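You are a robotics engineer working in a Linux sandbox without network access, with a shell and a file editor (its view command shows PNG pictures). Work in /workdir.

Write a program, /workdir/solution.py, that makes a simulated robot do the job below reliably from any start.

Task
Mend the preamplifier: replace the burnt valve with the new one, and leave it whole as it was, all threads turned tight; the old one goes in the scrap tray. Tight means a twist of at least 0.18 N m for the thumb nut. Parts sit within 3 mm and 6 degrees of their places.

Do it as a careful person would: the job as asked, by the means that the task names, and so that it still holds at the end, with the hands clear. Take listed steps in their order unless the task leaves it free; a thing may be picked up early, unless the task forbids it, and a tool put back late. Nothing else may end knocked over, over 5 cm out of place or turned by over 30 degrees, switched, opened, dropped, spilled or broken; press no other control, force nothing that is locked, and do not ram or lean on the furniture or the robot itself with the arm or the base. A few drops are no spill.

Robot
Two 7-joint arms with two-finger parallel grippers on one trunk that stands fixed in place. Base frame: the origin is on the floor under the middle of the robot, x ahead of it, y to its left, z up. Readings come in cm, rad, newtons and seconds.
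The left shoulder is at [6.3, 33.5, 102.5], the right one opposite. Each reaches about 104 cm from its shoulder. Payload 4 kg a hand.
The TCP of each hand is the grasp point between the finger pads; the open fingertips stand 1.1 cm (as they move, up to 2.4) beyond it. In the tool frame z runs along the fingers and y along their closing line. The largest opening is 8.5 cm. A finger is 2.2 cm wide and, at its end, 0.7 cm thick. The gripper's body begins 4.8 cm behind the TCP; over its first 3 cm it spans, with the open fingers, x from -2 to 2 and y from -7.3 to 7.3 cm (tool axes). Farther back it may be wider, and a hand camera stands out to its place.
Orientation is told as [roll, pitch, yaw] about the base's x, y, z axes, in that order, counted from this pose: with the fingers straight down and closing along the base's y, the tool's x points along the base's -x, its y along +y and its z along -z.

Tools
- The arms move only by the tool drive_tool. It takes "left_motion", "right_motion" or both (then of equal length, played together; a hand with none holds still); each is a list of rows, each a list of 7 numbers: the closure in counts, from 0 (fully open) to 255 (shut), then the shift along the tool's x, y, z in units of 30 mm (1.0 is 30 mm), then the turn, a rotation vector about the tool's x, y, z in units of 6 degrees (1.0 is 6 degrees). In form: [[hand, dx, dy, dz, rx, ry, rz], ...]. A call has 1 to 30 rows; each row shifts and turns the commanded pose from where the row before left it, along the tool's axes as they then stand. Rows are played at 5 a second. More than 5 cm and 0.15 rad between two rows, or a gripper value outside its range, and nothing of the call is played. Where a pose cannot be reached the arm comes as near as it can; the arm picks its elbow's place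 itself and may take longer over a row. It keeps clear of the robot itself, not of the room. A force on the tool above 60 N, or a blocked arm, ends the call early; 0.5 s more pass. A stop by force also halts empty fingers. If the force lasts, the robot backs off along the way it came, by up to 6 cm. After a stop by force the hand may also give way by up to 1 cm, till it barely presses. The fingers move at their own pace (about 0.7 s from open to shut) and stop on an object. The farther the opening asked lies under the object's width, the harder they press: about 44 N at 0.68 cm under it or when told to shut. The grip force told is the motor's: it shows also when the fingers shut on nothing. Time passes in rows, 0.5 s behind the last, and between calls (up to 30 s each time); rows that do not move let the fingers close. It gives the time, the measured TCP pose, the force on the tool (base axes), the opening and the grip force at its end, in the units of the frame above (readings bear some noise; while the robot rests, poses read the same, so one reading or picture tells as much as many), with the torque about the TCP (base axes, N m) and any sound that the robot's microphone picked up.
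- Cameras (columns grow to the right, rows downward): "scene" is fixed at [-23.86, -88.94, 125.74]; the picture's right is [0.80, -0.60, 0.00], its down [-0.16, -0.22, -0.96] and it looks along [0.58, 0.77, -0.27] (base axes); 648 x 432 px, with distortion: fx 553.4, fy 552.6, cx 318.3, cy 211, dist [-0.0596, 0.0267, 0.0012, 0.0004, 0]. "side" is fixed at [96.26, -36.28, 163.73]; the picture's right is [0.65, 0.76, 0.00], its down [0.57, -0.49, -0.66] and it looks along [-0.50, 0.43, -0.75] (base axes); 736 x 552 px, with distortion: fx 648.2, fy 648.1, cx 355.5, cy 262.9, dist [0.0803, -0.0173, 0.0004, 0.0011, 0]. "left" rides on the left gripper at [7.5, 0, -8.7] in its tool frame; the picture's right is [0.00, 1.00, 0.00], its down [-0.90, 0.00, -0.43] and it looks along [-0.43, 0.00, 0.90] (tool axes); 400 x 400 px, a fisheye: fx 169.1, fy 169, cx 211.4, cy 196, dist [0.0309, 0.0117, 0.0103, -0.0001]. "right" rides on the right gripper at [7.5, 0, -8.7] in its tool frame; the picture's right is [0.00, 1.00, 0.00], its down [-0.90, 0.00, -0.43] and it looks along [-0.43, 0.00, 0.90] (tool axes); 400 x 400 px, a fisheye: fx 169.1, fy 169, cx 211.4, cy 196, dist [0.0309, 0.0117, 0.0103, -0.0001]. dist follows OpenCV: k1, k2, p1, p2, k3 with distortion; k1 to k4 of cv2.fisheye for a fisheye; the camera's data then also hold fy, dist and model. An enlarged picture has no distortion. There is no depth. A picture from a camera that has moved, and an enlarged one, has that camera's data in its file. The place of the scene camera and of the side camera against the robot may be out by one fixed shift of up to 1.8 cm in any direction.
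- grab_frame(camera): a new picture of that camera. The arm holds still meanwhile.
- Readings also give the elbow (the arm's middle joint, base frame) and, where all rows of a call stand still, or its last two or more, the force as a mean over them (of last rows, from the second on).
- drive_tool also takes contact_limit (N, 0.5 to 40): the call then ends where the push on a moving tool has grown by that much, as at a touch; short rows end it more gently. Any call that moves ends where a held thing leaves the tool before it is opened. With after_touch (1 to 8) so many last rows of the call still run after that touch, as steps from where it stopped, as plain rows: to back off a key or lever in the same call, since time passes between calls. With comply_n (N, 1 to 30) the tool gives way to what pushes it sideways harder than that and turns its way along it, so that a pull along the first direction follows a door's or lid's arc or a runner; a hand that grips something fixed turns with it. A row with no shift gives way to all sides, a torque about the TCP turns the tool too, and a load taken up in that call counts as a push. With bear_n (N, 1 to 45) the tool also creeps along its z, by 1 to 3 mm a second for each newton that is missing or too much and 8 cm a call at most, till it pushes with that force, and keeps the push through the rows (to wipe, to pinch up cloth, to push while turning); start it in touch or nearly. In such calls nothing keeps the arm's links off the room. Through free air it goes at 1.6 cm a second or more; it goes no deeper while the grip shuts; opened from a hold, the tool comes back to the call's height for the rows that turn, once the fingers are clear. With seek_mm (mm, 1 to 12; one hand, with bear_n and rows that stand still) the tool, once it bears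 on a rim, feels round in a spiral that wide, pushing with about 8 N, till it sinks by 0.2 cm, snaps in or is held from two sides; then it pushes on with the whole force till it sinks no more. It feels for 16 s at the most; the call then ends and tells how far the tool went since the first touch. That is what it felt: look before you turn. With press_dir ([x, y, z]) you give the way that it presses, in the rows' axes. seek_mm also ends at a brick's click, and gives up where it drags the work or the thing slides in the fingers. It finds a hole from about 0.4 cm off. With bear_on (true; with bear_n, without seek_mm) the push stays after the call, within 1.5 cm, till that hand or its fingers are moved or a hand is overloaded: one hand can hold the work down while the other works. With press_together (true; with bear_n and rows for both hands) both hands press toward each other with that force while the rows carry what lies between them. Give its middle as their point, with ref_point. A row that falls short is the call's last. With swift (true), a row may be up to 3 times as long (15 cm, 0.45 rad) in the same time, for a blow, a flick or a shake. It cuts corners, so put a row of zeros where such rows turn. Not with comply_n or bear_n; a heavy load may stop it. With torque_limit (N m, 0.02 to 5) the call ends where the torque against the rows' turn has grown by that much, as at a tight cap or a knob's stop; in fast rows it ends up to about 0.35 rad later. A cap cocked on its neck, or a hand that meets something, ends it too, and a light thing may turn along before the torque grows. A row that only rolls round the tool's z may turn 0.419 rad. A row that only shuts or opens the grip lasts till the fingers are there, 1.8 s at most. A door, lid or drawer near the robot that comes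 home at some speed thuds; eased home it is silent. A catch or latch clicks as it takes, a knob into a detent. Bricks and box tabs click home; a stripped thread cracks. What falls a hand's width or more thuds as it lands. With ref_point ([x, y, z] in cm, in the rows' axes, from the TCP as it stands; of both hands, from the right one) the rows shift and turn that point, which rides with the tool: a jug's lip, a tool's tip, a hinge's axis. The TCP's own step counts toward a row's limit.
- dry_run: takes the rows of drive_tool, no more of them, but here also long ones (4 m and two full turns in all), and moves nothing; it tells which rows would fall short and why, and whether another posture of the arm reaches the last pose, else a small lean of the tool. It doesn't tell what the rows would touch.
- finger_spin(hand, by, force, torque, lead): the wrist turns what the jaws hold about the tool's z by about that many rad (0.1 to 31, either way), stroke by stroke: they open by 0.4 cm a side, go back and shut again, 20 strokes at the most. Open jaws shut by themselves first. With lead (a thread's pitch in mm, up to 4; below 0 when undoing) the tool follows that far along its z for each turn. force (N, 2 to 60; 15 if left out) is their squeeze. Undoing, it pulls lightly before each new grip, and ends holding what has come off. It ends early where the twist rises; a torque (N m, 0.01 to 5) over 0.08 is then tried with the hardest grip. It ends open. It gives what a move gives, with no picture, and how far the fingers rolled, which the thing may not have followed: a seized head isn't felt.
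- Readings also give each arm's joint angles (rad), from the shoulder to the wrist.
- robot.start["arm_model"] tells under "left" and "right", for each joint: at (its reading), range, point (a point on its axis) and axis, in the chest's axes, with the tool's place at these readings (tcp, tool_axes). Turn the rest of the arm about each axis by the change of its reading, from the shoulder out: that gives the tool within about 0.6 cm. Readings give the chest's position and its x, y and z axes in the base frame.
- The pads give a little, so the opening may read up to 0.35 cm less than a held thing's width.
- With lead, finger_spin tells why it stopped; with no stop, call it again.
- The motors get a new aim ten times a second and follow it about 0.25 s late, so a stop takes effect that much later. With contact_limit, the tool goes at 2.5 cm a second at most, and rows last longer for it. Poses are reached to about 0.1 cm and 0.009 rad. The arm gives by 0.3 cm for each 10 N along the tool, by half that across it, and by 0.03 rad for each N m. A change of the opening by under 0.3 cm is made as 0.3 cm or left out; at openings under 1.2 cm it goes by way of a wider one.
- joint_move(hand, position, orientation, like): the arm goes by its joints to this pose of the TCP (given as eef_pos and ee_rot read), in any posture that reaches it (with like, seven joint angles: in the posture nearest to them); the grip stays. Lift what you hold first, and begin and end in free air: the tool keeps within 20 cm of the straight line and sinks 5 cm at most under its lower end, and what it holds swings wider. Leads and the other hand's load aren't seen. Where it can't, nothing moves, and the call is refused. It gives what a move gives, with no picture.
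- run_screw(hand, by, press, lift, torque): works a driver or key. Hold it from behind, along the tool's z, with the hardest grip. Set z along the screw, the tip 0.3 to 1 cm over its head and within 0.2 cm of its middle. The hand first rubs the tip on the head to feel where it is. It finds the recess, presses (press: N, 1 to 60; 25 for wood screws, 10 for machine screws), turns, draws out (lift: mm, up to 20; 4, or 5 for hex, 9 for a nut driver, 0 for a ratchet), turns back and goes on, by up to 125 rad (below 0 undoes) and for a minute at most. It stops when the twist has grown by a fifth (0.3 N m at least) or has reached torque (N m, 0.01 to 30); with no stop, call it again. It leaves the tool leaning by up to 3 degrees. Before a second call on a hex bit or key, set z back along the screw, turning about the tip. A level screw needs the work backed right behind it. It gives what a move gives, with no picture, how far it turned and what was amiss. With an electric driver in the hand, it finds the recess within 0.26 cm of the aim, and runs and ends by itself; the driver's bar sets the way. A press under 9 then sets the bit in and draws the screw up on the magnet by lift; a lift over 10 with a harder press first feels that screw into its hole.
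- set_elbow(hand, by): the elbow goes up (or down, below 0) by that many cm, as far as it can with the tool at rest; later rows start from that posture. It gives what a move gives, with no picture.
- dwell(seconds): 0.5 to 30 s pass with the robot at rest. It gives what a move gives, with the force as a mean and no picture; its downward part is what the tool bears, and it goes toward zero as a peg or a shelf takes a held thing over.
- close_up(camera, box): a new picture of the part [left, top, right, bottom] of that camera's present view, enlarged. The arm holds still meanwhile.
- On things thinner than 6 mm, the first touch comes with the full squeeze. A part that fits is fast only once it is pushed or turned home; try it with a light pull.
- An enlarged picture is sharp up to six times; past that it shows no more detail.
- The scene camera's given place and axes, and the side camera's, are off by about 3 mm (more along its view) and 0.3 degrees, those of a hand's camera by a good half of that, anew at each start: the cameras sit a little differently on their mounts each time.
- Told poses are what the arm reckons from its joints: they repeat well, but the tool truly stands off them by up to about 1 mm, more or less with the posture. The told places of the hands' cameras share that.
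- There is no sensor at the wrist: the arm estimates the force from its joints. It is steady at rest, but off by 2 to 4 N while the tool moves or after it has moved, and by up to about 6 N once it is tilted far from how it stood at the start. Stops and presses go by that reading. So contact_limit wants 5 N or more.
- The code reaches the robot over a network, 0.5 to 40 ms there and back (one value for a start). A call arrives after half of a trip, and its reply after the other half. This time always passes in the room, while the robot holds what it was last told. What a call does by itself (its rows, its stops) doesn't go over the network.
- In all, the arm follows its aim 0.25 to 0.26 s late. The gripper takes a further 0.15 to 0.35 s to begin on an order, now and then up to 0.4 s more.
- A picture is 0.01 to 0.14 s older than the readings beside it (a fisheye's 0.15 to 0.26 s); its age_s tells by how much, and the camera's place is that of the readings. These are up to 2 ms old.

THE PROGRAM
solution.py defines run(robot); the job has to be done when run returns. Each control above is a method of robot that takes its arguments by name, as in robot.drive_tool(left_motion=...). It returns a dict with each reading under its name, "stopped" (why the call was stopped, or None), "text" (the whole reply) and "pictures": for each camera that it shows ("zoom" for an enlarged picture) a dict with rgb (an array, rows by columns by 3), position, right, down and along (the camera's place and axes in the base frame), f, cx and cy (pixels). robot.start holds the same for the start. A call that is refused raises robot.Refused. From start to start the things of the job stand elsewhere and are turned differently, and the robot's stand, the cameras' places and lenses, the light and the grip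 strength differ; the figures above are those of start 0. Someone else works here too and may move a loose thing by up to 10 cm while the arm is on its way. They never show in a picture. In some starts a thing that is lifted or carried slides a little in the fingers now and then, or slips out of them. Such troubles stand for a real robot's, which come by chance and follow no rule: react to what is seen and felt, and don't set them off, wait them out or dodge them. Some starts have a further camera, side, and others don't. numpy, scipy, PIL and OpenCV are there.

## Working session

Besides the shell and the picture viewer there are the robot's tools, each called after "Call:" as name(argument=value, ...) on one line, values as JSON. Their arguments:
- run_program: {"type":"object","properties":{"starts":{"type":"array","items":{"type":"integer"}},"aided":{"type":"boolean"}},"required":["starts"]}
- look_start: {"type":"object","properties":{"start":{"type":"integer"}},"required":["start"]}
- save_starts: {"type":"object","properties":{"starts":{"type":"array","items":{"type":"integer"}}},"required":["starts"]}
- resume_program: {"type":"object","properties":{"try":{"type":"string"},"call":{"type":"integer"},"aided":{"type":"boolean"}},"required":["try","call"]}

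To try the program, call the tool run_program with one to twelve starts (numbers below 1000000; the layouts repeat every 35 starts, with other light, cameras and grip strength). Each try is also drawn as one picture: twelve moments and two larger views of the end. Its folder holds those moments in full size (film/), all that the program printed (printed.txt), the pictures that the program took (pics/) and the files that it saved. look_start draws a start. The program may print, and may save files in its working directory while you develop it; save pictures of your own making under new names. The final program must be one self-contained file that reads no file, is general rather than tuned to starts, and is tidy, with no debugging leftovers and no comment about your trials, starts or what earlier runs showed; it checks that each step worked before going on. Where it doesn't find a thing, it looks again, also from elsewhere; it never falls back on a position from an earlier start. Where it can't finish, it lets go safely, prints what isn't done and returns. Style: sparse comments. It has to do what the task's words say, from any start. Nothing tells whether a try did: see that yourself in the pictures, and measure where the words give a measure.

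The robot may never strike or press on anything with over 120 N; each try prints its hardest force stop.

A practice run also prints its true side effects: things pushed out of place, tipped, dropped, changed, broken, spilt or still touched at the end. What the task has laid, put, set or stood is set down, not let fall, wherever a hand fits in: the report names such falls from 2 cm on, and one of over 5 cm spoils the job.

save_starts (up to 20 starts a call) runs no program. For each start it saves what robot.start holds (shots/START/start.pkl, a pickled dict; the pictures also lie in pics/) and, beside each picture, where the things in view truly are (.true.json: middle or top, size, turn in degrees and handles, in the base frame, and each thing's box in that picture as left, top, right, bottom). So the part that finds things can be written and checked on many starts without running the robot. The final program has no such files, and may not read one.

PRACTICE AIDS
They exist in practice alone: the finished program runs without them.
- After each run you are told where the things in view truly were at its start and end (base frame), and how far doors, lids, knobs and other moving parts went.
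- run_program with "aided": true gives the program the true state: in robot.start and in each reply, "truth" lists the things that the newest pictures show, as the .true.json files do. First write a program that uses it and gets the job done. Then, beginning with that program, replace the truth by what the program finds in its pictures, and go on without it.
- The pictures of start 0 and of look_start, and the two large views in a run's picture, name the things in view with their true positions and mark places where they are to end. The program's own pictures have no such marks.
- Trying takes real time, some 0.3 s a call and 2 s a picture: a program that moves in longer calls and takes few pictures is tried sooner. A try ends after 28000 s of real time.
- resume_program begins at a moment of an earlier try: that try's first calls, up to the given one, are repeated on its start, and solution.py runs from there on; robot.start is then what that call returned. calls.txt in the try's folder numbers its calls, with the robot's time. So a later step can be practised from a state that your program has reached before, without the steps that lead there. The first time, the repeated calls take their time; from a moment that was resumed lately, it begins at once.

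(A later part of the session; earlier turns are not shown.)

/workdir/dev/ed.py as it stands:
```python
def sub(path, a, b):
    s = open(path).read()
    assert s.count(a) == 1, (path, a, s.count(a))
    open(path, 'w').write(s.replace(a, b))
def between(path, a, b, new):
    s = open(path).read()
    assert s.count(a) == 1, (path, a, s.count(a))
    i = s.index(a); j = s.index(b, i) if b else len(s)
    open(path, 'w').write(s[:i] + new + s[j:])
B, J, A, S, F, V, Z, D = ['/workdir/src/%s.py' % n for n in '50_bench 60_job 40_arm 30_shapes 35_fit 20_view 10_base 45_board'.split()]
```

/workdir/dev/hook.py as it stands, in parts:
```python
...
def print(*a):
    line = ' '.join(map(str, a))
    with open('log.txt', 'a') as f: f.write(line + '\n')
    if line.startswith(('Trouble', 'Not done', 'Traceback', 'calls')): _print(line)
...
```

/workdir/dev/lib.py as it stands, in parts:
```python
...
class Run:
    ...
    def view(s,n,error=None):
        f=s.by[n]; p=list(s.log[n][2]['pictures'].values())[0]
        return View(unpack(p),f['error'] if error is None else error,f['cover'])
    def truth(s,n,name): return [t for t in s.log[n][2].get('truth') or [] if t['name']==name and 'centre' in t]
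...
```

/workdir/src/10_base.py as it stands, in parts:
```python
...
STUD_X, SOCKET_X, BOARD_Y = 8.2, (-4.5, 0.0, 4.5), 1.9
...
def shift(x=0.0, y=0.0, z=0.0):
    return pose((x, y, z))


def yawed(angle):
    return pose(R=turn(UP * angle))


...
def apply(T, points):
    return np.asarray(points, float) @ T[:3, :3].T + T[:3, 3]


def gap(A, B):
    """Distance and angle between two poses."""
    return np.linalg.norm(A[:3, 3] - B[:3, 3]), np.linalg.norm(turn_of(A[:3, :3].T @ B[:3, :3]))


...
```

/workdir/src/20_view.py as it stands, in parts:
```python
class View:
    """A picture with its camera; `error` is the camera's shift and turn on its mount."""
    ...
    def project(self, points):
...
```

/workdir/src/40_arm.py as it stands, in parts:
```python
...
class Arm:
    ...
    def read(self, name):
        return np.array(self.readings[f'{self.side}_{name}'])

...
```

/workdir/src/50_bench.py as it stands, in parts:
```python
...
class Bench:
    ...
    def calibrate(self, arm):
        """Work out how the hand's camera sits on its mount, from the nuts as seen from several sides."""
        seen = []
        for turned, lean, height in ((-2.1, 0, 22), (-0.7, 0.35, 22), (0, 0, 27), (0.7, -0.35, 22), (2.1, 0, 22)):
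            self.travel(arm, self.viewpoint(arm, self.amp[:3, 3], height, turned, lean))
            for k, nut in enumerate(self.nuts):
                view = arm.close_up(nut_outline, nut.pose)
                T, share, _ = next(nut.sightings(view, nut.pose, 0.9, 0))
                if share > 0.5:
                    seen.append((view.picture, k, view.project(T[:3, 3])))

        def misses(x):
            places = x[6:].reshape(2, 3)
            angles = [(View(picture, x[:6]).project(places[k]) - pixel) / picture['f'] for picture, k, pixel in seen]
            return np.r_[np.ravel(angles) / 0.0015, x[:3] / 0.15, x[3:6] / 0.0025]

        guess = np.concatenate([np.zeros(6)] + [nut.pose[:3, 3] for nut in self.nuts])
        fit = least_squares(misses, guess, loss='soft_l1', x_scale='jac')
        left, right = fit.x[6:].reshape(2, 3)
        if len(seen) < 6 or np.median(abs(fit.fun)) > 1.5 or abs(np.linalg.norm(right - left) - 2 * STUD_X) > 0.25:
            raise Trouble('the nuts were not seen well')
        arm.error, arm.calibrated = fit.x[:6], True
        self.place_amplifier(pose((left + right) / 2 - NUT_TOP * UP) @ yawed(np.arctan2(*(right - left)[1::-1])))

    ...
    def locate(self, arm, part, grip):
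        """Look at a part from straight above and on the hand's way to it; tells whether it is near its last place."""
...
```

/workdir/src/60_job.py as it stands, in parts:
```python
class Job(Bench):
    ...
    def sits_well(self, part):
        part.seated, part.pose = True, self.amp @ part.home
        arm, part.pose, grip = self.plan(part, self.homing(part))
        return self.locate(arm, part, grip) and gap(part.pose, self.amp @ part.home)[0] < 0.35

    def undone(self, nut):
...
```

```bash
cd /workdir && grep -v '^   #' runs/030_start19/log.txt | head -60 | cut -c1-220; echo ......; grep -n -B8 -A3 'does not sit' runs/030_start29/log.txt | cut -c1-240
```

```text
  fit #10 fit_amplifier [64.16, 14.65, 76.88] y-92.04 t0.0,0.0 share [0.94, 0.94, 0.58] moved [0.35, 0.17, -0.12] y-0.04 t-0.0,0.0 | inA [0.13, -0.24, -0.02] y-0.04 t-0.0,0.0
  fit #14 calibrate:_c [64.42, 23.04, 91.46] y-92.04 t-0.0,-0.0 share [0.93, 0.56, 0.44] moved [-0.2, -0.03, 0.03] y0.00 t0.0,-0.0 | thumb nut err[-0.28, 0.14, 0.06] tilt0
  fit #15 calibrate:_c [63.87, 6.61, 91.35] y-92.04 t0.0,-0.0 share [0.88, 0.86, 0.27] moved [-0.16, -0.0, -0.08] y0.00 t0.0,0.0 | thumb nut err[-0.33, 0.11, -0.05] tilt0
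  fit #19 calibrate:_c [64.43, 22.72, 91.52] y-92.04 t0.0,-0.0 share [0.84, 0.84, 0.53] moved [0.12, -0.01, 0.09] y0.00 t0.0,0.0 | thumb nut err[-0.27, -0.18, 0.12] tilt0
  fit #20 calibrate:_c [63.79, 6.31, 91.25] y-92.04 t-0.0,-0.0 share [0.9, 0.9, 0.33] moved [0.14, -0.07, -0.18] y0.00 t0.0,-0.0 | thumb nut err[-0.41, -0.19, -0.15] tilt0
  fit #24 calibrate:_c [64.6, 22.72, 91.66] y-92.04 t0.0,-0.0 share [0.92, 0.92, 0.41] moved [0.11, 0.16, 0.23] y0.00 t0.0,0.0 | thumb nut err[-0.1, -0.18, 0.26] tilt0
  fit #25 calibrate:_c [63.9, 6.35, 91.26] y-92.04 t0.0,-0.0 share [0.94, 0.94, 0.26] moved [0.1, 0.04, -0.17] y0.00 t0.0,0.0 | thumb nut err[-0.3, -0.15, -0.14] tilt0
  fit #29 calibrate:_c [64.74, 22.76, 91.51] y-92.04 t0.0,-0.0 share [0.82, 0.37, 0.32] moved [0.07, 0.3, 0.08] y0.00 t0.0,0.0 | thumb nut err[0.04, -0.14, 0.11] tilt0
  fit #30 calibrate:_c [64.14, 6.43, 91.53] y-92.04 t-0.0,-0.0 share [0.89, 0.42, 0.37] moved [0.01, 0.28, 0.1] y0.00 t0.0,-0.0 | thumb nut err[-0.06, -0.07, 0.13] tilt0
  fit #34 calibrate:_c [64.69, 23.05, 91.32] y-92.04 t-0.0,-0.0 share [0.82, 0.27, 0.24] moved [-0.22, 0.24, -0.11] y0.00 t0.0,-0.0 | thumb nut err[-0.01, 0.15, -0.08] tilt0
  fit #35 calibrate:_c [64.1, 6.52, 91.34] y-92.04 t0.0,-0.0 share [0.94, 0.68, 0.38] moved [-0.08, 0.23, -0.09] y0.00 t0.0,0.0 | thumb nut err[-0.1, 0.02, -0.06] tilt0
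Trouble: the nuts were not seen well.
  fit #39 fit_amplifier [64.33, 14.88, 76.86] y-92.24 t0.0,-0.0 share [0.88, 0.87, 0.5] moved [-0.24, 0.16, -0.02] y-0.21 t0.0,0.0 | inA [-0.11, -0.08, -0.04] y-0.24 t-0.0,0.0
  fit #43 calibrate:_c [64.47, 23.13, 91.38] y-92.24 t-0.0,-0.0 share [0.93, 0.9, 0.55] moved [-0.05, -0.19, -0.03] y0.00 t0.0,-0.0 | thumb nut err[-0.23, 0.23, -0.02] tilt0
  fit #44 calibrate:_c [63.93, 6.61, 91.24] y-92.24 t0.0,-0.0 share [0.86, 0.82, 0.3] moved [0.08, -0.07, -0.17] y0.00 t0.0,0.0 | thumb nut err[-0.27, 0.11, -0.16] tilt0
  fit #48 calibrate:_c [64.44, 22.73, 91.53] y-92.24 t0.0,-0.0 share [0.88, 0.44, 0.4] moved [0.35, -0.19, 0.12] y0.00 t0.0,0.0 | thumb nut err[-0.26, -0.17, 0.13] tilt0
  fit #49 calibrate:_c [63.8, 6.34, 91.3] y-92.24 t-0.0,-0.0 share [0.89, 0.33, 0.24] moved [0.36, -0.19, -0.11] y0.00 t0.0,-0.0 | thumb nut err[-0.4, -0.16, -0.1] tilt0
  fit #53 calibrate:_c [64.63, 22.72, 91.64] y-92.24 t0.0,-0.0 share [0.92, 0.62, 0.49] moved [0.36, -0.01, 0.23] y0.00 t0.0,0.0 | thumb nut err[-0.07, -0.18, 0.24] tilt0
  fit #54 calibrate:_c [63.93, 6.32, 91.25] y-92.24 t-0.0,-0.0 share [0.94, 0.48, 0.28] moved [0.37, -0.06, -0.16] y0.00 t0.0,-0.0 | thumb nut err[-0.27, -0.18, -0.15] tilt0
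  fit #58 calibrate:_c [64.75, 22.76, 91.56] y-92.24 t0.0,-0.0 share [0.83, 0.33, 0.33] moved [0.31, 0.12, 0.15] y0.00 t0.0,0.0 | thumb nut err[0.05, -0.14, 0.16] tilt0
  fit #59 calibrate:_c [64.14, 6.43, 91.53] y-92.24 t-0.0,-0.0 share [0.89, 0.36, 0.35] moved [0.25, 0.14, 0.12] y0.00 t0.0,-0.0 | thumb nut err[-0.06, -0.07, 0.13] tilt0
  fit #63 calibrate:_c [64.68, 23.06, 91.31] y-92.24 t-0.0,-0.0 share [0.82, 0.82, 0.29] moved [0.02, 0.03, -0.1] y0.00 t0.0,-0.0 | thumb nut err[-0.02, 0.16, -0.09] tilt0
  fit #64 calibrate:_c [64.08, 6.57, 91.4] y-92.24 t0.0,-0.0 share [0.92, 0.92, 0.51] moved [0.12, 0.08, -0.01] y0.00 t0.0,0.0 | thumb nut err[-0.12, 0.07, 0.0] tilt0
Trouble: the nuts were not seen well.
  fit #68 fit_amplifier [64.31, 14.88, 76.87] y-92.20 t0.0,-0.0 share [0.88, 0.88, 0.63] moved [0.0, -0.02, 0.01] y0.04 t0.0,0.0 | inA [-0.11, -0.09, -0.03] y-0.20 t0.0,0.0
  fit #73 calibrate:_c [64.44, 23.15, 91.35] y-92.20 t-0.0,-0.0 share [0.91, 0.77, 0.54] moved [-0.08, -0.19, -0.08] y-0.00 t0.0,-0.0 | thumb nut err[-0.26, 0.25, -0.05] tilt0
  fit #74 calibrate:_c [63.87, 6.64, 91.32] y-92.20 t-0.0,-0.0 share [0.88, 0.84, 0.32] moved [0.05, -0.13, -0.1] y-0.00 t0.0,-0.0 | thumb nut err[-0.33, 0.14, -0.08] tilt0
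  fit #78 calibrate:_c [64.42, 22.72, 91.57] y-92.20 t0.0,-0.0 share [0.88, 0.44, 0.42] moved [0.36, -0.19, 0.15] y-0.00 t0.0,0.0 | thumb nut err[-0.28, -0.18, 0.17] tilt0
  fit #79 calibrate:_c [63.77, 6.32, 91.25] y-92.20 t0.0,0.0 share [0.9, 0.37, 0.32] moved [0.37, -0.22, -0.17] y-0.00 t-0.0,-0.0 | thumb nut err[-0.43, -0.18, -0.15] tilt0
  fit #83 calibrate:_c [64.62, 22.71, 91.67] y-92.20 t0.0,-0.0 share [0.93, 0.54, 0.48] moved [0.36, 0.01, 0.25] y-0.00 t0.0,0.0 | thumb nut err[-0.08, -0.19, 0.27] tilt0
  fit #84 calibrate:_c [63.92, 6.35, 91.29] y-92.20 t-0.0,-0.0 share [0.93, 0.49, 0.28] moved [0.34, -0.06, -0.14] y-0.00 t0.0,-0.0 | thumb nut err[-0.28, -0.15, -0.11] tilt0
  fit #88 calibrate:_c [64.76, 22.77, 91.54] y-92.20 t0.0,-0.0 share [0.85, 0.34, 0.33] moved [0.29, 0.14, 0.12] y-0.00 t0.0,0.0 | thumb nut err[0.06, -0.13, 0.14] tilt0
  fit #89 calibrate:_c [64.15, 6.38, 91.49] y-92.20 t-0.0,-0.0 share [0.88, 0.35, 0.33] moved [0.29, 0.16, 0.06] y-0.00 t0.0,-0.0 | thumb nut err[-0.05, -0.12, 0.09] tilt0
  fit #93 calibrate:_c [64.69, 23.05, 91.31] y-92.20 t-0.0,-0.0 share [0.81, 0.81, 0.23] moved [0.01, 0.06, -0.11] y-0.00 t0.0,-0.0 | thumb nut err[-0.01, 0.15, -0.09] tilt0
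  fit #94 calibrate:_c [64.09, 6.55, 91.38] y-92.20 t0.0,-0.0 share [0.94, 0.94, 0.49] moved [0.13, 0.1, -0.05] y-0.00 t0.0,0.0 | thumb nut err[-0.11, 0.05, -0.02] tilt0
Trouble: the nuts were not seen well.
  fit #98 fit_amplifier [64.33, 14.88, 76.87] y-92.19 t0.0,-0.0 share [0.87, 0.87, 0.63] moved [-0.01, 0.02, 0.0] y0.01 t0.0,0.0 | inA [-0.11, -0.07, -0.03] y-0.19 t0.0,0.0
  fit #102 calibrate:_c [64.44, 23.06, 91.46] y-92.19 t-0.0,-0.0 share [0.89, 0.88, 0.54] moved [0.02, -0.2, 0.04] y-0.00 t0.0,-0.0 | thumb nut err[-0.26, 0.16, 0.06] tilt0
  fit #103 calibrate:_c [63.89, 6.61, 91.34] y-92.19 t0.0,-0.0 share [0.85, 0.82, 0.26] moved [0.08, -0.13, -0.08] y-0.00 t0.0,0.0 | thumb nut err[-0.31, 0.11, -0.06] tilt0
  fit #107 calibrate:_c [64.43, 22.67, 91.61] y-92.19 t0.0,-0.0 share [0.92, 0.44, 0.4] moved [0.41, -0.2, 0.18] y-0.00 t0.0,0.0 | thumb nut err[-0.27, -0.23, 0.21] tilt0
  fit #108 calibrate:_c [63.77, 6.32, 91.28] y-92.19 t-0.0,-0.0 share [0.9, 0.36, 0.23] moved [0.38, -0.24, -0.15] y-0.00 t0.0,-0.0 | thumb nut err[-0.43, -0.18, -0.12] tilt0
  fit #112 calibrate:_c [64.62, 22.71, 91.66] y-92.19 t0.0,-0.0 share [0.92, 0.52, 0.45] moved [0.36, -0.01, 0.24] y-0.00 t0.0,0.0 | thumb nut err[-0.08, -0.19, 0.26] tilt0
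  fit #113 calibrate:_c [63.92, 6.35, 91.23] y-92.19 t-0.0,-0.0 share [0.9, 0.47, 0.28] moved [0.34, -0.09, -0.19] y-0.00 t0.0,-0.0 | thumb nut err[-0.28, -0.15, -0.17] tilt0
  fit #117 calibrate:_c [64.77, 22.77, 91.53] y-92.19 t0.0,-0.0 share [0.85, 0.4, 0.33] moved [0.31, 0.14, 0.11] y-0.00 t0.0,0.0 | thumb nut err[0.07, -0.13, 0.13] tilt0
  fit #118 calibrate:_c [64.16, 6.48, 91.55] y-92.19 t-0.0,-0.0 share [0.92, 0.32, 0.3] moved [0.21, 0.14, 0.13] y-0.00 t0.0,-0.0 | thumb nut err[-0.04, -0.02, 0.15] tilt0
  fit #122 calibrate:_c [64.71, 23.04, 91.32] y-92.19 t-0.0,-0.0 share [0.85, 0.83, 0.25] moved [0.03, 0.06, -0.1] y-0.00 t0.0,-0.0 | thumb nut err[0.01, 0.14, -0.08] tilt0
  fit #123 calibrate:_c [64.1, 6.56, 91.38] y-92.19 t0.0,-0.0 share [0.94, 0.94, 0.51] moved [0.13, 0.08, -0.04] y-0.00 t0.0,0.0 | thumb nut err[-0.1, 0.06, -0.02] tilt0
Trouble: the nuts were not seen well.
  fit #127 fit_amplifier [64.34, 14.87, 76.89] y-92.18 t0.0,-0.0 share [0.89, 0.89, 0.63] moved [0.01, 0.01, 0.01] y0.01 t0.0,0.0 | inA [-0.1, -0.06, -0.01] y-0.18 t0.0,0.0
  fit #131 calibrate:_c [64.43, 23.04, 91.43] y-92.18 t-0.0,-0.0 share [0.91, 0.84, 0.48] moved [0.03, -0.23, -0.01] y-0.00 t0.0,-0.0 | thumb nut err[-0.27, 0.14, 0.03] tilt0
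  fit #132 calibrate:_c [63.85, 6.62, 91.35] y-92.18 t-0.0,-0.0 share [0.85, 0.82, 0.29] moved [0.06, -0.17, -0.08] y-0.00 t0.0,0.0 | thumb nut err[-0.35, 0.12, -0.05] tilt0
  fit #136 calibrate:_c [64.44, 22.76, 91.57] y-92.18 t0.0,-0.0 share [0.91, 0.46, 0.43] moved [0.31, -0.2, 0.13] y-0.00 t0.0,0.0 | thumb nut err[-0.26, -0.14, 0.17] tilt0
  fit #137 calibrate:_c [63.78, 6.36, 91.29] y-92.18 t-0.0,-0.0 share [0.9, 0.32, 0.27] moved [0.32, -0.24, -0.14] y-0.00 t0.0,-0.0 | thumb nut err[-0.42, -0.14, -0.11] tilt0
  fit #141 calibrate:_c [64.61, 22.69, 91.66] y-92.18 t0.0,-0.0 share [0.92, 0.49, 0.48] moved [0.37, -0.04, 0.22] y-0.00 t0.0,0.0 | thumb nut err[-0.09, -0.21, 0.26] tilt0
  fit #142 calibrate:_c [63.91, 6.31, 91.28] y-92.18 t-0.0,-0.0 share [0.93, 0.47, 0.27] moved [0.37, -0.11, -0.15] y-0.00 t0.0,-0.0 | thumb nut err[-0.29, -0.19, -0.12] tilt0
  fit #146 calibrate:_c [64.75, 22.78, 91.55] y-92.18 t0.0,-0.0 share [0.84, 0.35, 0.34] moved [0.28, 0.1, 0.11] y-0.00 t0.0,0.0 | thumb nut err[0.05, -0.12, 0.15] tilt0
  fit #147 calibrate:_c [64.11, 6.44, 91.52] y-92.18 t-0.0,-0.0 share [0.89, 0.36, 0.33] moved [0.23, 0.09, 0.09] y-0.00 t0.0,-0.0 | thumb nut err[-0.09, -0.06, 0.12] tilt0
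  fit #151 calibrate:_c [64.69, 23.05, 91.36] y-92.18 t-0.0,-0.0 share [0.82, 0.82, 0.28] moved [0.01, 0.04, -0.08] y-0.00 t0.0,-0.0 | thumb nut err[-0.01, 0.15, -0.04] tilt0
  fit #152 calibrate:_c [64.13, 6.55, 91.4] y-92.18 t0.0,-0.0 share [0.93, 0.93, 0.54] moved [0.12, 0.1, -0.04] y-0.00 t0.0,0.0 | thumb nut err[-0.07, 0.05, -0.0] tilt0
  CAL left [-0.172  0.049  0.122] [-0.     -0.0003  0.0002] [64.25, 14.76, 76.93] y-92.08 t0.0,0.0
......
340-   #378 r drive n1  p[64.79, -13.21, 95.69] w4.60 F[-0.1, 1.4, -0.7] q[0.2, 0.8, -0.2, 0.9, 0.2, 1.4, 1.2]
341-   #379 r drive n1  p[64.78, -13.21, 95.67] w4.60 F[-0.2, 1.4, -0.7] q[0.2, 0.8, -0.2, 0.9, 0.2, 1.4, 1.2]
342-  fit #381 sight:locate [64.43, -5.65, 88.69] y92.03 t-0.0,-0.0 share [0.86, 0.86, 0.45] moved [0.05, -0.05, -0.44] y-0.00 t-0.0,0.0 | valve err[0.03, -0.15, -0.21] tilt0
343-   #382 r drive n3  p[64.43, -5.59, 95.59] w4.60 F[0.0, -0.5, -0.8] q[0.4, 0.9, -0.2, 0.7, 0.2, 1.5, 1.1]
344-   #383 r drive n7 {'contact_limit': 8.0} p[64.41, -5.71, 92.55] w4.60 F[-0.4, 1.8, 0.5] q[0.4, 0.9, -0.2, 0.8, 0.2, 1.4, 1.1]
345-   #384 r drive n1  p[64.49, -5.62, 92.52] w4.60 F[-0.8, 0.7, 0.6] q[0.4, 0.9, -0.2, 0.8, 0.2, 1.4, 1.1]
346-  fit #386 sight:locate [64.45, -5.61, 88.79] y92.03 t-0.0,0.0 share [0.9, 0.6, 0.55] moved [0.04, -0.02, -0.33] y-0.00 t0.0,0.0 | valve err[0.05, -0.11, -0.11] tilt0
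347-  LOC #386 new valve True [64.45, -5.64, 88.75] y92.03 t-0.0,0.0 by [0.08, 0.06, -0.38] valve err[0.05, -0.14, -0.15]
348:Trouble: the new valve does not sit in its socket.
349-   #388 r drive n1  p[64.47, -5.61, 92.5] w5.60 F[-0.7, 0.6, 0.4] q[0.4, 0.9, -0.2, 0.8, 0.2, 1.4, 1.1]
350-   #389 r drive n1  p[64.5, -5.66, 95.57] w5.60 F[0.0, 0.0, -0.6] q[0.4, 0.9, -0.2, 0.7, 0.2, 1.5, 1.1]
351-   #390 r drive n3  p[64.83, -13.02, 95.7] w5.60 F[-1.1, 0.6, -0.1] q[0.2, 0.8, -0.2, 0.9, 0.2, 1.4, 1.2]
```

```bash
cd /workdir && cat > dev/t19.py <<'EOF'
exec(open('dev/lib.py').read())
import os
def cal(run, fits):
    seen=[]
    for i,f in enumerate(fits):
        v=run.view(f['n']); 
        if f['share']>0.5: seen.append((v.picture,i%2,v.project(f['F'][:3,3])))
    def misses(x):
        places = x[6:].reshape(2, 3)
        angles = [(View(picture, x[:6]).project(places[k]) - pixel) / picture['f'] for picture, k, pixel in seen]
        return np.r_[np.ravel(angles) / 0.0015, x[:3] / 0.15, x[3:6] / 0.0025]
    guess=np.r_[np.zeros(6),fits[0]['T'][:3,3],fits[1]['T'][:3,3]]
    fit = least_squares(misses, guess, loss='soft_l1', x_scale='jac')
    l,r=fit.x[6:].reshape(2,3)
    return len(seen),np.median(abs(fit.fun)),np.linalg.norm(l-r)-16.4,fit.x[:6],fit.fun,(l+r)/2
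for name in sorted(os.listdir('runs')):
    if not name.startswith(('030','021')): continue
    run=Run(name); fs=[f for f in run.fits if f['who'].startswith('calibrate')]
    for i in range(0,len(fs)-9,10):
        n,m,d,x,fun,c=cal(run,fs[i:i+10])
        print(name,fs[i]['n'],n,'med %.2f d %.2f'%(m,d),np.round(x[:3],2),np.round(x[3:],4),np.round(c,2), np.round(fun[:20],1) if m>1.3 else '')
EOF
python dev/t19.py
```

```text
021_start1 14 10 med 0.27 d 0.03 [ 0.08 -0.05  0.09] [-0.0002 -0.0006  0.002 ] [59.36 -1.41 91.47] 
021_start1 42 10 med 0.27 d -0.02 [ 0.02 -0.09 -0.06] [-0.0007  0.0006 -0.0006] [59.56 -1.36 91.45] 
021_start10 13 10 med 0.27 d 0.13 [-0.14  0.11  0.15] [ 0.0005  0.0013 -0.0003] [45.18  8.54 91.41] 
021_start10 41 10 med 0.33 d 0.15 [0.01 0.11 0.  ] [ 0.002   0.0025 -0.0002] [45.07  8.59 91.43] 
021_start11 14 10 med 0.34 d -0.02 [ 0.06 -0.   -0.18] [-0.0012 -0.0003  0.0001] [59.71  3.05 91.5 ] 
021_start11 42 9 med 0.26 d -0.01 [ 0.24 -0.01  0.28] [ 0.0001 -0.0018 -0.0024] [59.56  3.1  91.44] 
021_start13 13 10 med 0.38 d -0.14 [ 0.04  0.14 -0.15] [ 0.0007 -0.0028 -0.0003] [49.69 48.7  91.48] 
021_start14 14 8 med 0.80 d 0.08 [ 0.08 -0.12  0.15] [-0.0021  0.0026  0.0023] [65.08 -3.75 91.28] 
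021_start14 42 10 med 0.31 d -0.02 [ 0.07  0.09 -0.07] [ 0.0024  0.0004 -0.0021] [65.2  -3.57 91.4 ] 
021_start2 14 10 med 0.24 d -0.16 [ 0.03 -0.04  0.02] [-0.0003 -0.0007  0.0017] [59.97 13.93 91.6 ] 
021_start2 42 8 med 0.21 d -0.05 [-0.01 -0.06 -0.07] [-0.0001  0.0008  0.0002] [60.01 13.97 91.6 ] 
021_start4 13 10 med 0.45 d 0.04 [0.1  0.11 0.37] [ 0.001   0.0005 -0.0009] [55.15  8.61 91.41] 
021_start4 41 9 med 0.21 d -0.04 [ 0.04  0.13 -0.13] [ 0.001  -0.0004  0.0007] [55.24  8.77 91.68] 
021_start5 14 10 med 0.22 d 0.02 [-0.08 -0.05 -0.39] [-0.0005 -0.0012 -0.0005] [64.29 11.03 91.41] 
021_start5 42 8 med 0.17 d 0.03 [-0.02 -0.14 -0.17] [-0.0001  0.0006 -0.0005] [64.23 10.99 91.39] 
021_start6 14 10 med 0.26 d 0.11 [ 0.07  0.13 -0.26] [-0.0001 -0.0007 -0.0014] [65.55  9.14 91.34] 
021_start6 42 8 med 0.31 d 0.07 [0.16 0.09 0.15] [ 0.0006 -0.0012  0.0001] [65.63  9.2  91.26] 
021_start7 13 10 med 0.33 d 0.04 [-0.03 -0.01 -0.06] [-0.0013 -0.0005  0.0008] [53.84 16.12 91.42] 
021_start7 41 9 med 0.26 d -0.02 [ 0.07 -0.1   0.15] [ 0.002  -0.0008 -0.0003] [53.98 16.27 91.49] 
021_start8 14 10 med 0.27 d 0.06 [ 0.   -0.17  0.01] [ 0.0009  0.0046 -0.0012] [60.68  1.17 91.46] 
021_start8 42 9 med 0.32 d -0.00 [0.05 0.16 0.14] [ 0.0014 -0.0009  0.0044] [60.76  1.25 91.62] 
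021_start9 14 10 med 0.24 d -0.07 [-0.03  0.04  0.06] [ 0.0007 -0.0002  0.0017] [59.08  3.28 91.54] 
021_start9 42 10 med 0.38 d 0.04 [ 0.13 -0.06 -0.13] [-0.0003  0.0022 -0.0028] [59.08  3.2  91.38] 
030_start1 14 10 med 0.26 d 0.10 [ 0.08 -0.08  0.1 ] [-0.0006  0.0001  0.0013] [59.37 -1.41 91.38] 
030_start1 42 10 med 0.20 d -0.01 [ 0.02 -0.11 -0.05] [0.0001 0.001  0.0003] [59.56 -1.36 91.43] 
030_start15 13 9 med 0.25 d -0.08 [-0.04  0.07 -0.09] [-0.0006  0.0003 -0.0004] [ 45.47 -45.17  91.48] 
030_start16 13 10 med 0.40 d -0.01 [-0.13  0.06  0.08] [ 0.0017 -0.0005 -0.0015] [48.72 56.26 91.54] 
030_start17 14 10 med 0.23 d 0.12 [0.07 0.02 0.15] [ 0.0003 -0.0001 -0.    ] [59.95 14.28 91.36] 
030_start17 42 8 med 0.31 d -0.08 [-0.12 -0.    0.13] [ 0.0005 -0.0003  0.0006] [59.77 14.2  91.53] 
030_start19 14 10 med 0.44 d -0.34 [-0.16  0.14  0.15] [ 0.0008 -0.0001 -0.0007] [64.24 14.75 91.75] 
030_start19 43 10 med 0.65 d -0.31 [-0.16  0.13  0.13] [ 0.0009 -0.     -0.0003] [64.25 14.77 91.73] 
030_start19 73 10 med 0.50 d -0.37 [-0.16  0.13  0.19] [ 0.0013  0.0005 -0.0009] [64.23 14.77 91.75] 
030_start19 102 10 med 0.57 d -0.34 [-0.17  0.13  0.16] [ 0.0009 -0.0005 -0.0017] [64.25 14.76 91.74] 
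030_start19 131 10 med 0.33 d -0.09 [-0.17  0.05  0.12] [-0.     -0.0003  0.0002] [64.25 14.76 91.48] 
030_start19 159 8 med 0.27 d -0.05 [ 0.04 -0.05  0.26] [ 0.0002 -0.0013  0.001 ] [64.29 14.77 91.42] 
030_start22 14 8 med 0.21 d -0.02 [-0.03  0.08  0.18] [ 0.0007  0.0003 -0.0013] [65.21 -4.38 91.52] 
030_start22 42 10 med 0.36 d 0.06 [-0.11 -0.05  0.11] [ 0.0007 -0.0003  0.0025] [65.23 -4.49 91.38] 
030_start24 13 10 med 0.32 d -0.10 [ 0.11  0.27 -0.03] [ 0.0014 -0.0008 -0.    ] [54.22 12.71 91.44] 
030_start24 41 9 med 0.22 d -0.08 [-0.02  0.17  0.27] [ 0.0005 -0.0016 -0.0003] [54.32 12.59 91.5 ] 
030_start27 13 10 med 0.28 d 0.01 [ 0.07 -0.03  0.01] [-0.0003 -0.0016 -0.0006] [53.1  44.5  91.52] 
030_start29 14 8 med 0.23 d 0.06 [-0.01  0.04 -0.13] [0.0016 0.0006 0.0015] [64.31 -1.18 91.29] 
030_start29 42 10 med 0.32 d -0.06 [-0.05  0.09  0.35] [-0.0012 -0.0023  0.0011] [64.25 -1.02 91.68] 
030_start31 14 10 med 0.34 d 0.03 [-0.03 -0.07 -0.04] [-0.0014  0.0011 -0.0004] [58.84  1.48 91.48] 
030_start31 42 10 med 0.15 d 0.03 [-0.04  0.06  0.21] [0.0001 0.0004 0.0011] [58.93  1.42 91.49] 
030_start34 14 10 med 0.29 d 0.02 [-0.08  0.06 -0.06] [-0.0013  0.0002 -0.0012] [64.6   3.16 91.28] 
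030_start34 42 8 med 0.22 d -0.02 [0.19 0.05 0.26] [ 0.0024 -0.0004  0.0032] [64.55  3.23 91.46] 
030_start4 13 10 med 0.31 d 0.09 [0.11 0.1  0.37] [0.0004 0.0017 0.001 ] [55.15  8.61 91.36] 
030_start4 41 9 med 0.31 d 0.02 [ 0.01  0.1  -0.12] [-0.0003 -0.0007  0.0006] [55.24  8.77 91.56] 
```

```bash
cd /workdir && cat > dev/t19.py <<'EOF'
exec(open('dev/lib.py').read())
import os
def cal(seen, guess, w):
    def misses(x):
        places = x[6:].reshape(2, 3)
        angles = [(View(picture, x[:6]).project(places[k]) - pixel) / picture['f'] for picture, k, pixel in seen]
        way=places[1]-places[0]
        return np.r_[np.ravel(angles) / 0.0015, x[:3] / 0.15, x[3:6] / 0.0025, w*(np.linalg.norm(way)-16.4), w*way[2]]
    fit = least_squares(misses, guess, loss='soft_l1', x_scale='jac')
    l,r=fit.x[6:].reshape(2,3)
    return np.median(abs(fit.fun)),np.linalg.norm(l-r)-16.4,fit.x[:6],(l+r)/2
res={w:[] for w in (0,20,100)}
for name in sorted(os.listdir('runs')):
    if not name.startswith(('030','021','020')): continue
    run=Run(name); fs=[f for f in run.fits if f['who'].startswith('calibrate')]
    for i in range(0,len(fs)-9,10):
        fits=fs[i:i+10]; seen=[]
        for j,f in enumerate(fits):
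            v=run.view(f['n'])
            if f['share']>0.5: seen.append((v.picture,j%2,v.project(f['F'][:3,3])))
        guess=np.r_[np.zeros(6),fits[0]['T'][:3,3],fits[1]['T'][:3,3]]
        ts=[t for n in range(fits[0]['n'],fits[-1]['n']) for t in run.truth(n,'preamplifier chassis')]
        t=ts[0]; A=shift(*t['centre'][:2],t['foot_top_z'][0])@yawed(np.radians(t['yaw']))@shift(y=-1.9)
        out=''
        for w in res:
            m,d,x,c=cal(seen,guess,w); e=c-apply(A,(0,0,14.55)); res[w].append([*e,m,d]); out+=' | m%.2f d%.2f e%s'%(m,d,np.round(e,2))
        if abs(res[0][-1][2])>0.17 or abs(res[100][-1][2])>0.12: print(name,out)
for w in res: a=np.array(res[w]); print(w,a.mean(0).round(3),a.std(0).round(3),abs(a).max(0).round(2))
EOF
python dev/t19.py
```

```text
020_start12  | m0.42 d0.05 e[0.02 0.04 0.06] | m0.45 d0.01 e[0.01 0.05 0.12] | m0.40 d0.00 e[0.01 0.05 0.14]
021_start4  | m0.19 d-0.04 e[0.14 0.1  0.23] | m0.19 d-0.01 e[0.14 0.1  0.2 ] | m0.19 d-0.00 e[0.14 0.1  0.19]
021_start6  | m0.30 d0.07 e[ 0.13  0.04 -0.19] | m0.29 d0.02 e[ 0.1   0.02 -0.1 ] | m0.27 d0.00 e[ 0.09  0.02 -0.07]
021_start8  | m0.30 d-0.00 e[0.06 0.02 0.17] | m0.30 d-0.00 e[0.06 0.02 0.16] | m0.30 d-0.00 e[0.06 0.02 0.16]
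030_start19  | m0.40 d-0.34 e[-0.17 -0.01  0.3 ] | m0.76 d-0.09 e[-0.15 -0.03  0.05] | m0.71 d-0.00 e[-0.14 -0.04 -0.03]
030_start19  | m0.62 d-0.31 e[-0.15  0.    0.28] | m0.67 d-0.08 e[-0.13 -0.01  0.06] | m0.63 d-0.00 e[-0.13 -0.02 -0.  ]
030_start19  | m0.47 d-0.37 e[-0.17  0.    0.3 ] | m0.70 d-0.11 e[-0.15 -0.01  0.05] | m0.44 d-0.00 e[-0.14 -0.02 -0.05]
030_start19  | m0.50 d-0.34 e[-0.15 -0.01  0.29] | m0.72 d-0.09 e[-0.13 -0.02  0.03] | m0.68 d-0.00 e[-0.13 -0.03 -0.05]
030_start19  | m0.25 d-0.05 e[-0.12 -0.   -0.03] | m0.30 d-0.02 e[-0.1   0.01 -0.08] | m0.30 d-0.00 e[-0.08  0.02 -0.12]
030_start29  | m0.27 d-0.06 e[-0.05 -0.05  0.23] | m0.37 d-0.03 e[-0.04 -0.06  0.18] | m0.54 d-0.00 e[-0.04 -0.07  0.15]
030_start34  | m0.21 d0.02 e[-0.1  -0.04 -0.17] | m0.22 d0.01 e[-0.1  -0.03 -0.15] | m0.22 d0.00 e[-0.1  -0.03 -0.14]
030_start4  | m0.29 d0.02 e[0.14 0.11 0.11] | m0.32 d0.00 e[0.13 0.11 0.13] | m0.31 d0.00 e[0.13 0.11 0.14]
0 [-0.017 -0.012  0.03   0.285 -0.016] [0.095 0.066 0.116 0.101 0.113] [0.24 0.21 0.3  0.65 0.37]
20 [-0.016 -0.014  0.019  0.326 -0.006] [0.092 0.068 0.068 0.133 0.026] [0.21 0.22 0.2  0.76 0.11]
100 [-0.016 -0.016  0.013  0.32  -0.   ] [0.09  0.068 0.069 0.123 0.001] [0.2  0.22 0.19 0.71 0.  ]
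```

```bash
cd /workdir && exec 2>&1; python - <<'EOF'
exec(open('dev/ed.py').read())
sub(B,'''            return np.r_[np.ravel(angles) / 0.0015, x[:3] / 0.15, x[3:6] / 0.0025]
''','''            way = places[1] - places[0]
            return np.r_[np.ravel(angles) / 0.0015, x[:3] / 0.15, x[3:6] / 0.0025,
                         (np.linalg.norm(way) - 2 * STUD_X) / 0.02, way[2] / 0.02]
''')
sub(B,''' > 1.5 or abs(np.linalg.norm(right - left) - 2 * STUD_X) > 0.25:''',''' > 1.5:''')
sub(J,'''        return self.locate(arm, part, grip) and gap(part.pose, self.amp @ part.home)[0] < 0.35
''','''        found = self.locate(arm, part, grip)
        x, y, z = (part.pose - self.amp @ part.home)[:3, 3]
        return found and max(np.hypot(x, y), z) < 0.35
''')
EOF
cat dev/slips.py | head -30; grep -H "^Trouble" runs/02[01]_*/log.txt runs/030_*/log.txt | sed 's#runs/##; s#/log.txt:Trouble##' | awk -F: '{c[$0]++} END{for(k in c) print k, c[k]}' | sort | cut -c1-150
```

```text
# slips.py BATCHGLOB : true motion of the load in the tool's frame
exec(open('dev/lib.py').read())
for d in sorted(sum([glob.glob('runs/'+g) for g in sys.argv[1:]],[])):
    r=Run(d[5:]); out=[]; held=None; total=0
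    for n,(c,k,rep) in enumerate(r.log):
        h='left' if 'left_motion' in k else 'right' if 'right_motion' in k else None
        if not h: continue
        cl=k[h+'_motion'][-1][0]
        if cl<255:
            if held: total+=rep['time_s']-held[2]
            held=None; continue
        T=pose(rep[h+'_eef_pos'],Rotation.from_euler('xyz',rep[h+'_ee_rot']).as_matrix()@DOWN)
        ts=[t for t in rep.get('truth') or [] if 'centre' in t and t['name'] in ('thumb nut','valve','burnt valve','clamp bar','valve cage')]
        if held is None:
            w=rep[h+'_gripper_width']; names=['thumb nut'] if w<2.65 else ['valve','burnt valve'] if w<3.1 else ['clamp bar'] if w<4 else ['valve cage']
            ts=[t for t in ts if t['name'] in names]
            if not ts: continue
            t=min(ts,key=lambda t:np.linalg.norm(t['centre'][:2]-T[:2,3])); held=[t['name'],apply(inv(T),t['centre']),rep['time_s'],t['tilt']]; continue
        ts=[t for t in ts if t['name']==held[0]]
        if not ts: continue
        t=min(ts,key=lambda t:np.linalg.norm(apply(inv(T),t['centre'])-held[1])); p=apply(inv(T),t['centre'])
        if np.linalg.norm(p-held[1])>0.33:
            out.append('%d %s +%.0fs %s%s'%(n,held[0].split()[-1],rep['time_s']-held[2],'DROP' if rep[h+'_gripper_width']<2.35 else np.round(p-held[1],1).tolist(),' t%d'%t['tilt'] if t['tilt']>2 else '')); held[1]=p
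    print(d[5:],'held %.0fs'%total,'; '.join(out).replace(', ',','))
021_start11: the right nut left the fingers. 1
021_start13: no hand can get at the right nut. 5
021_start13: the right nut left the fingers. 1
021_start1: the left nut does not come off. 6
021_start4: the clamp bar left the fingers. 3
021_start7: the new valve does not go into its place. 1
021_start8: the left nut does not come off. 3
021_start8: the left nut left the fingers. 2
021_start9: something lies under the cage. 6
021_start9: the right nut left the fingers. 1
030_start16: the clamp bar left the fingers. 1
030_start17: no hand can get at the right nut. 8
030_start19: the nuts were not seen well. 4
030_start29: the clamp bar left the fingers. 1
030_start29: the clamp bar was not found. 7
030_start29: the new valve does not sit in its socket. 1
030_start34: the left nut left the fingers. 2
030_start4: the left nut left the fingers. 1
```

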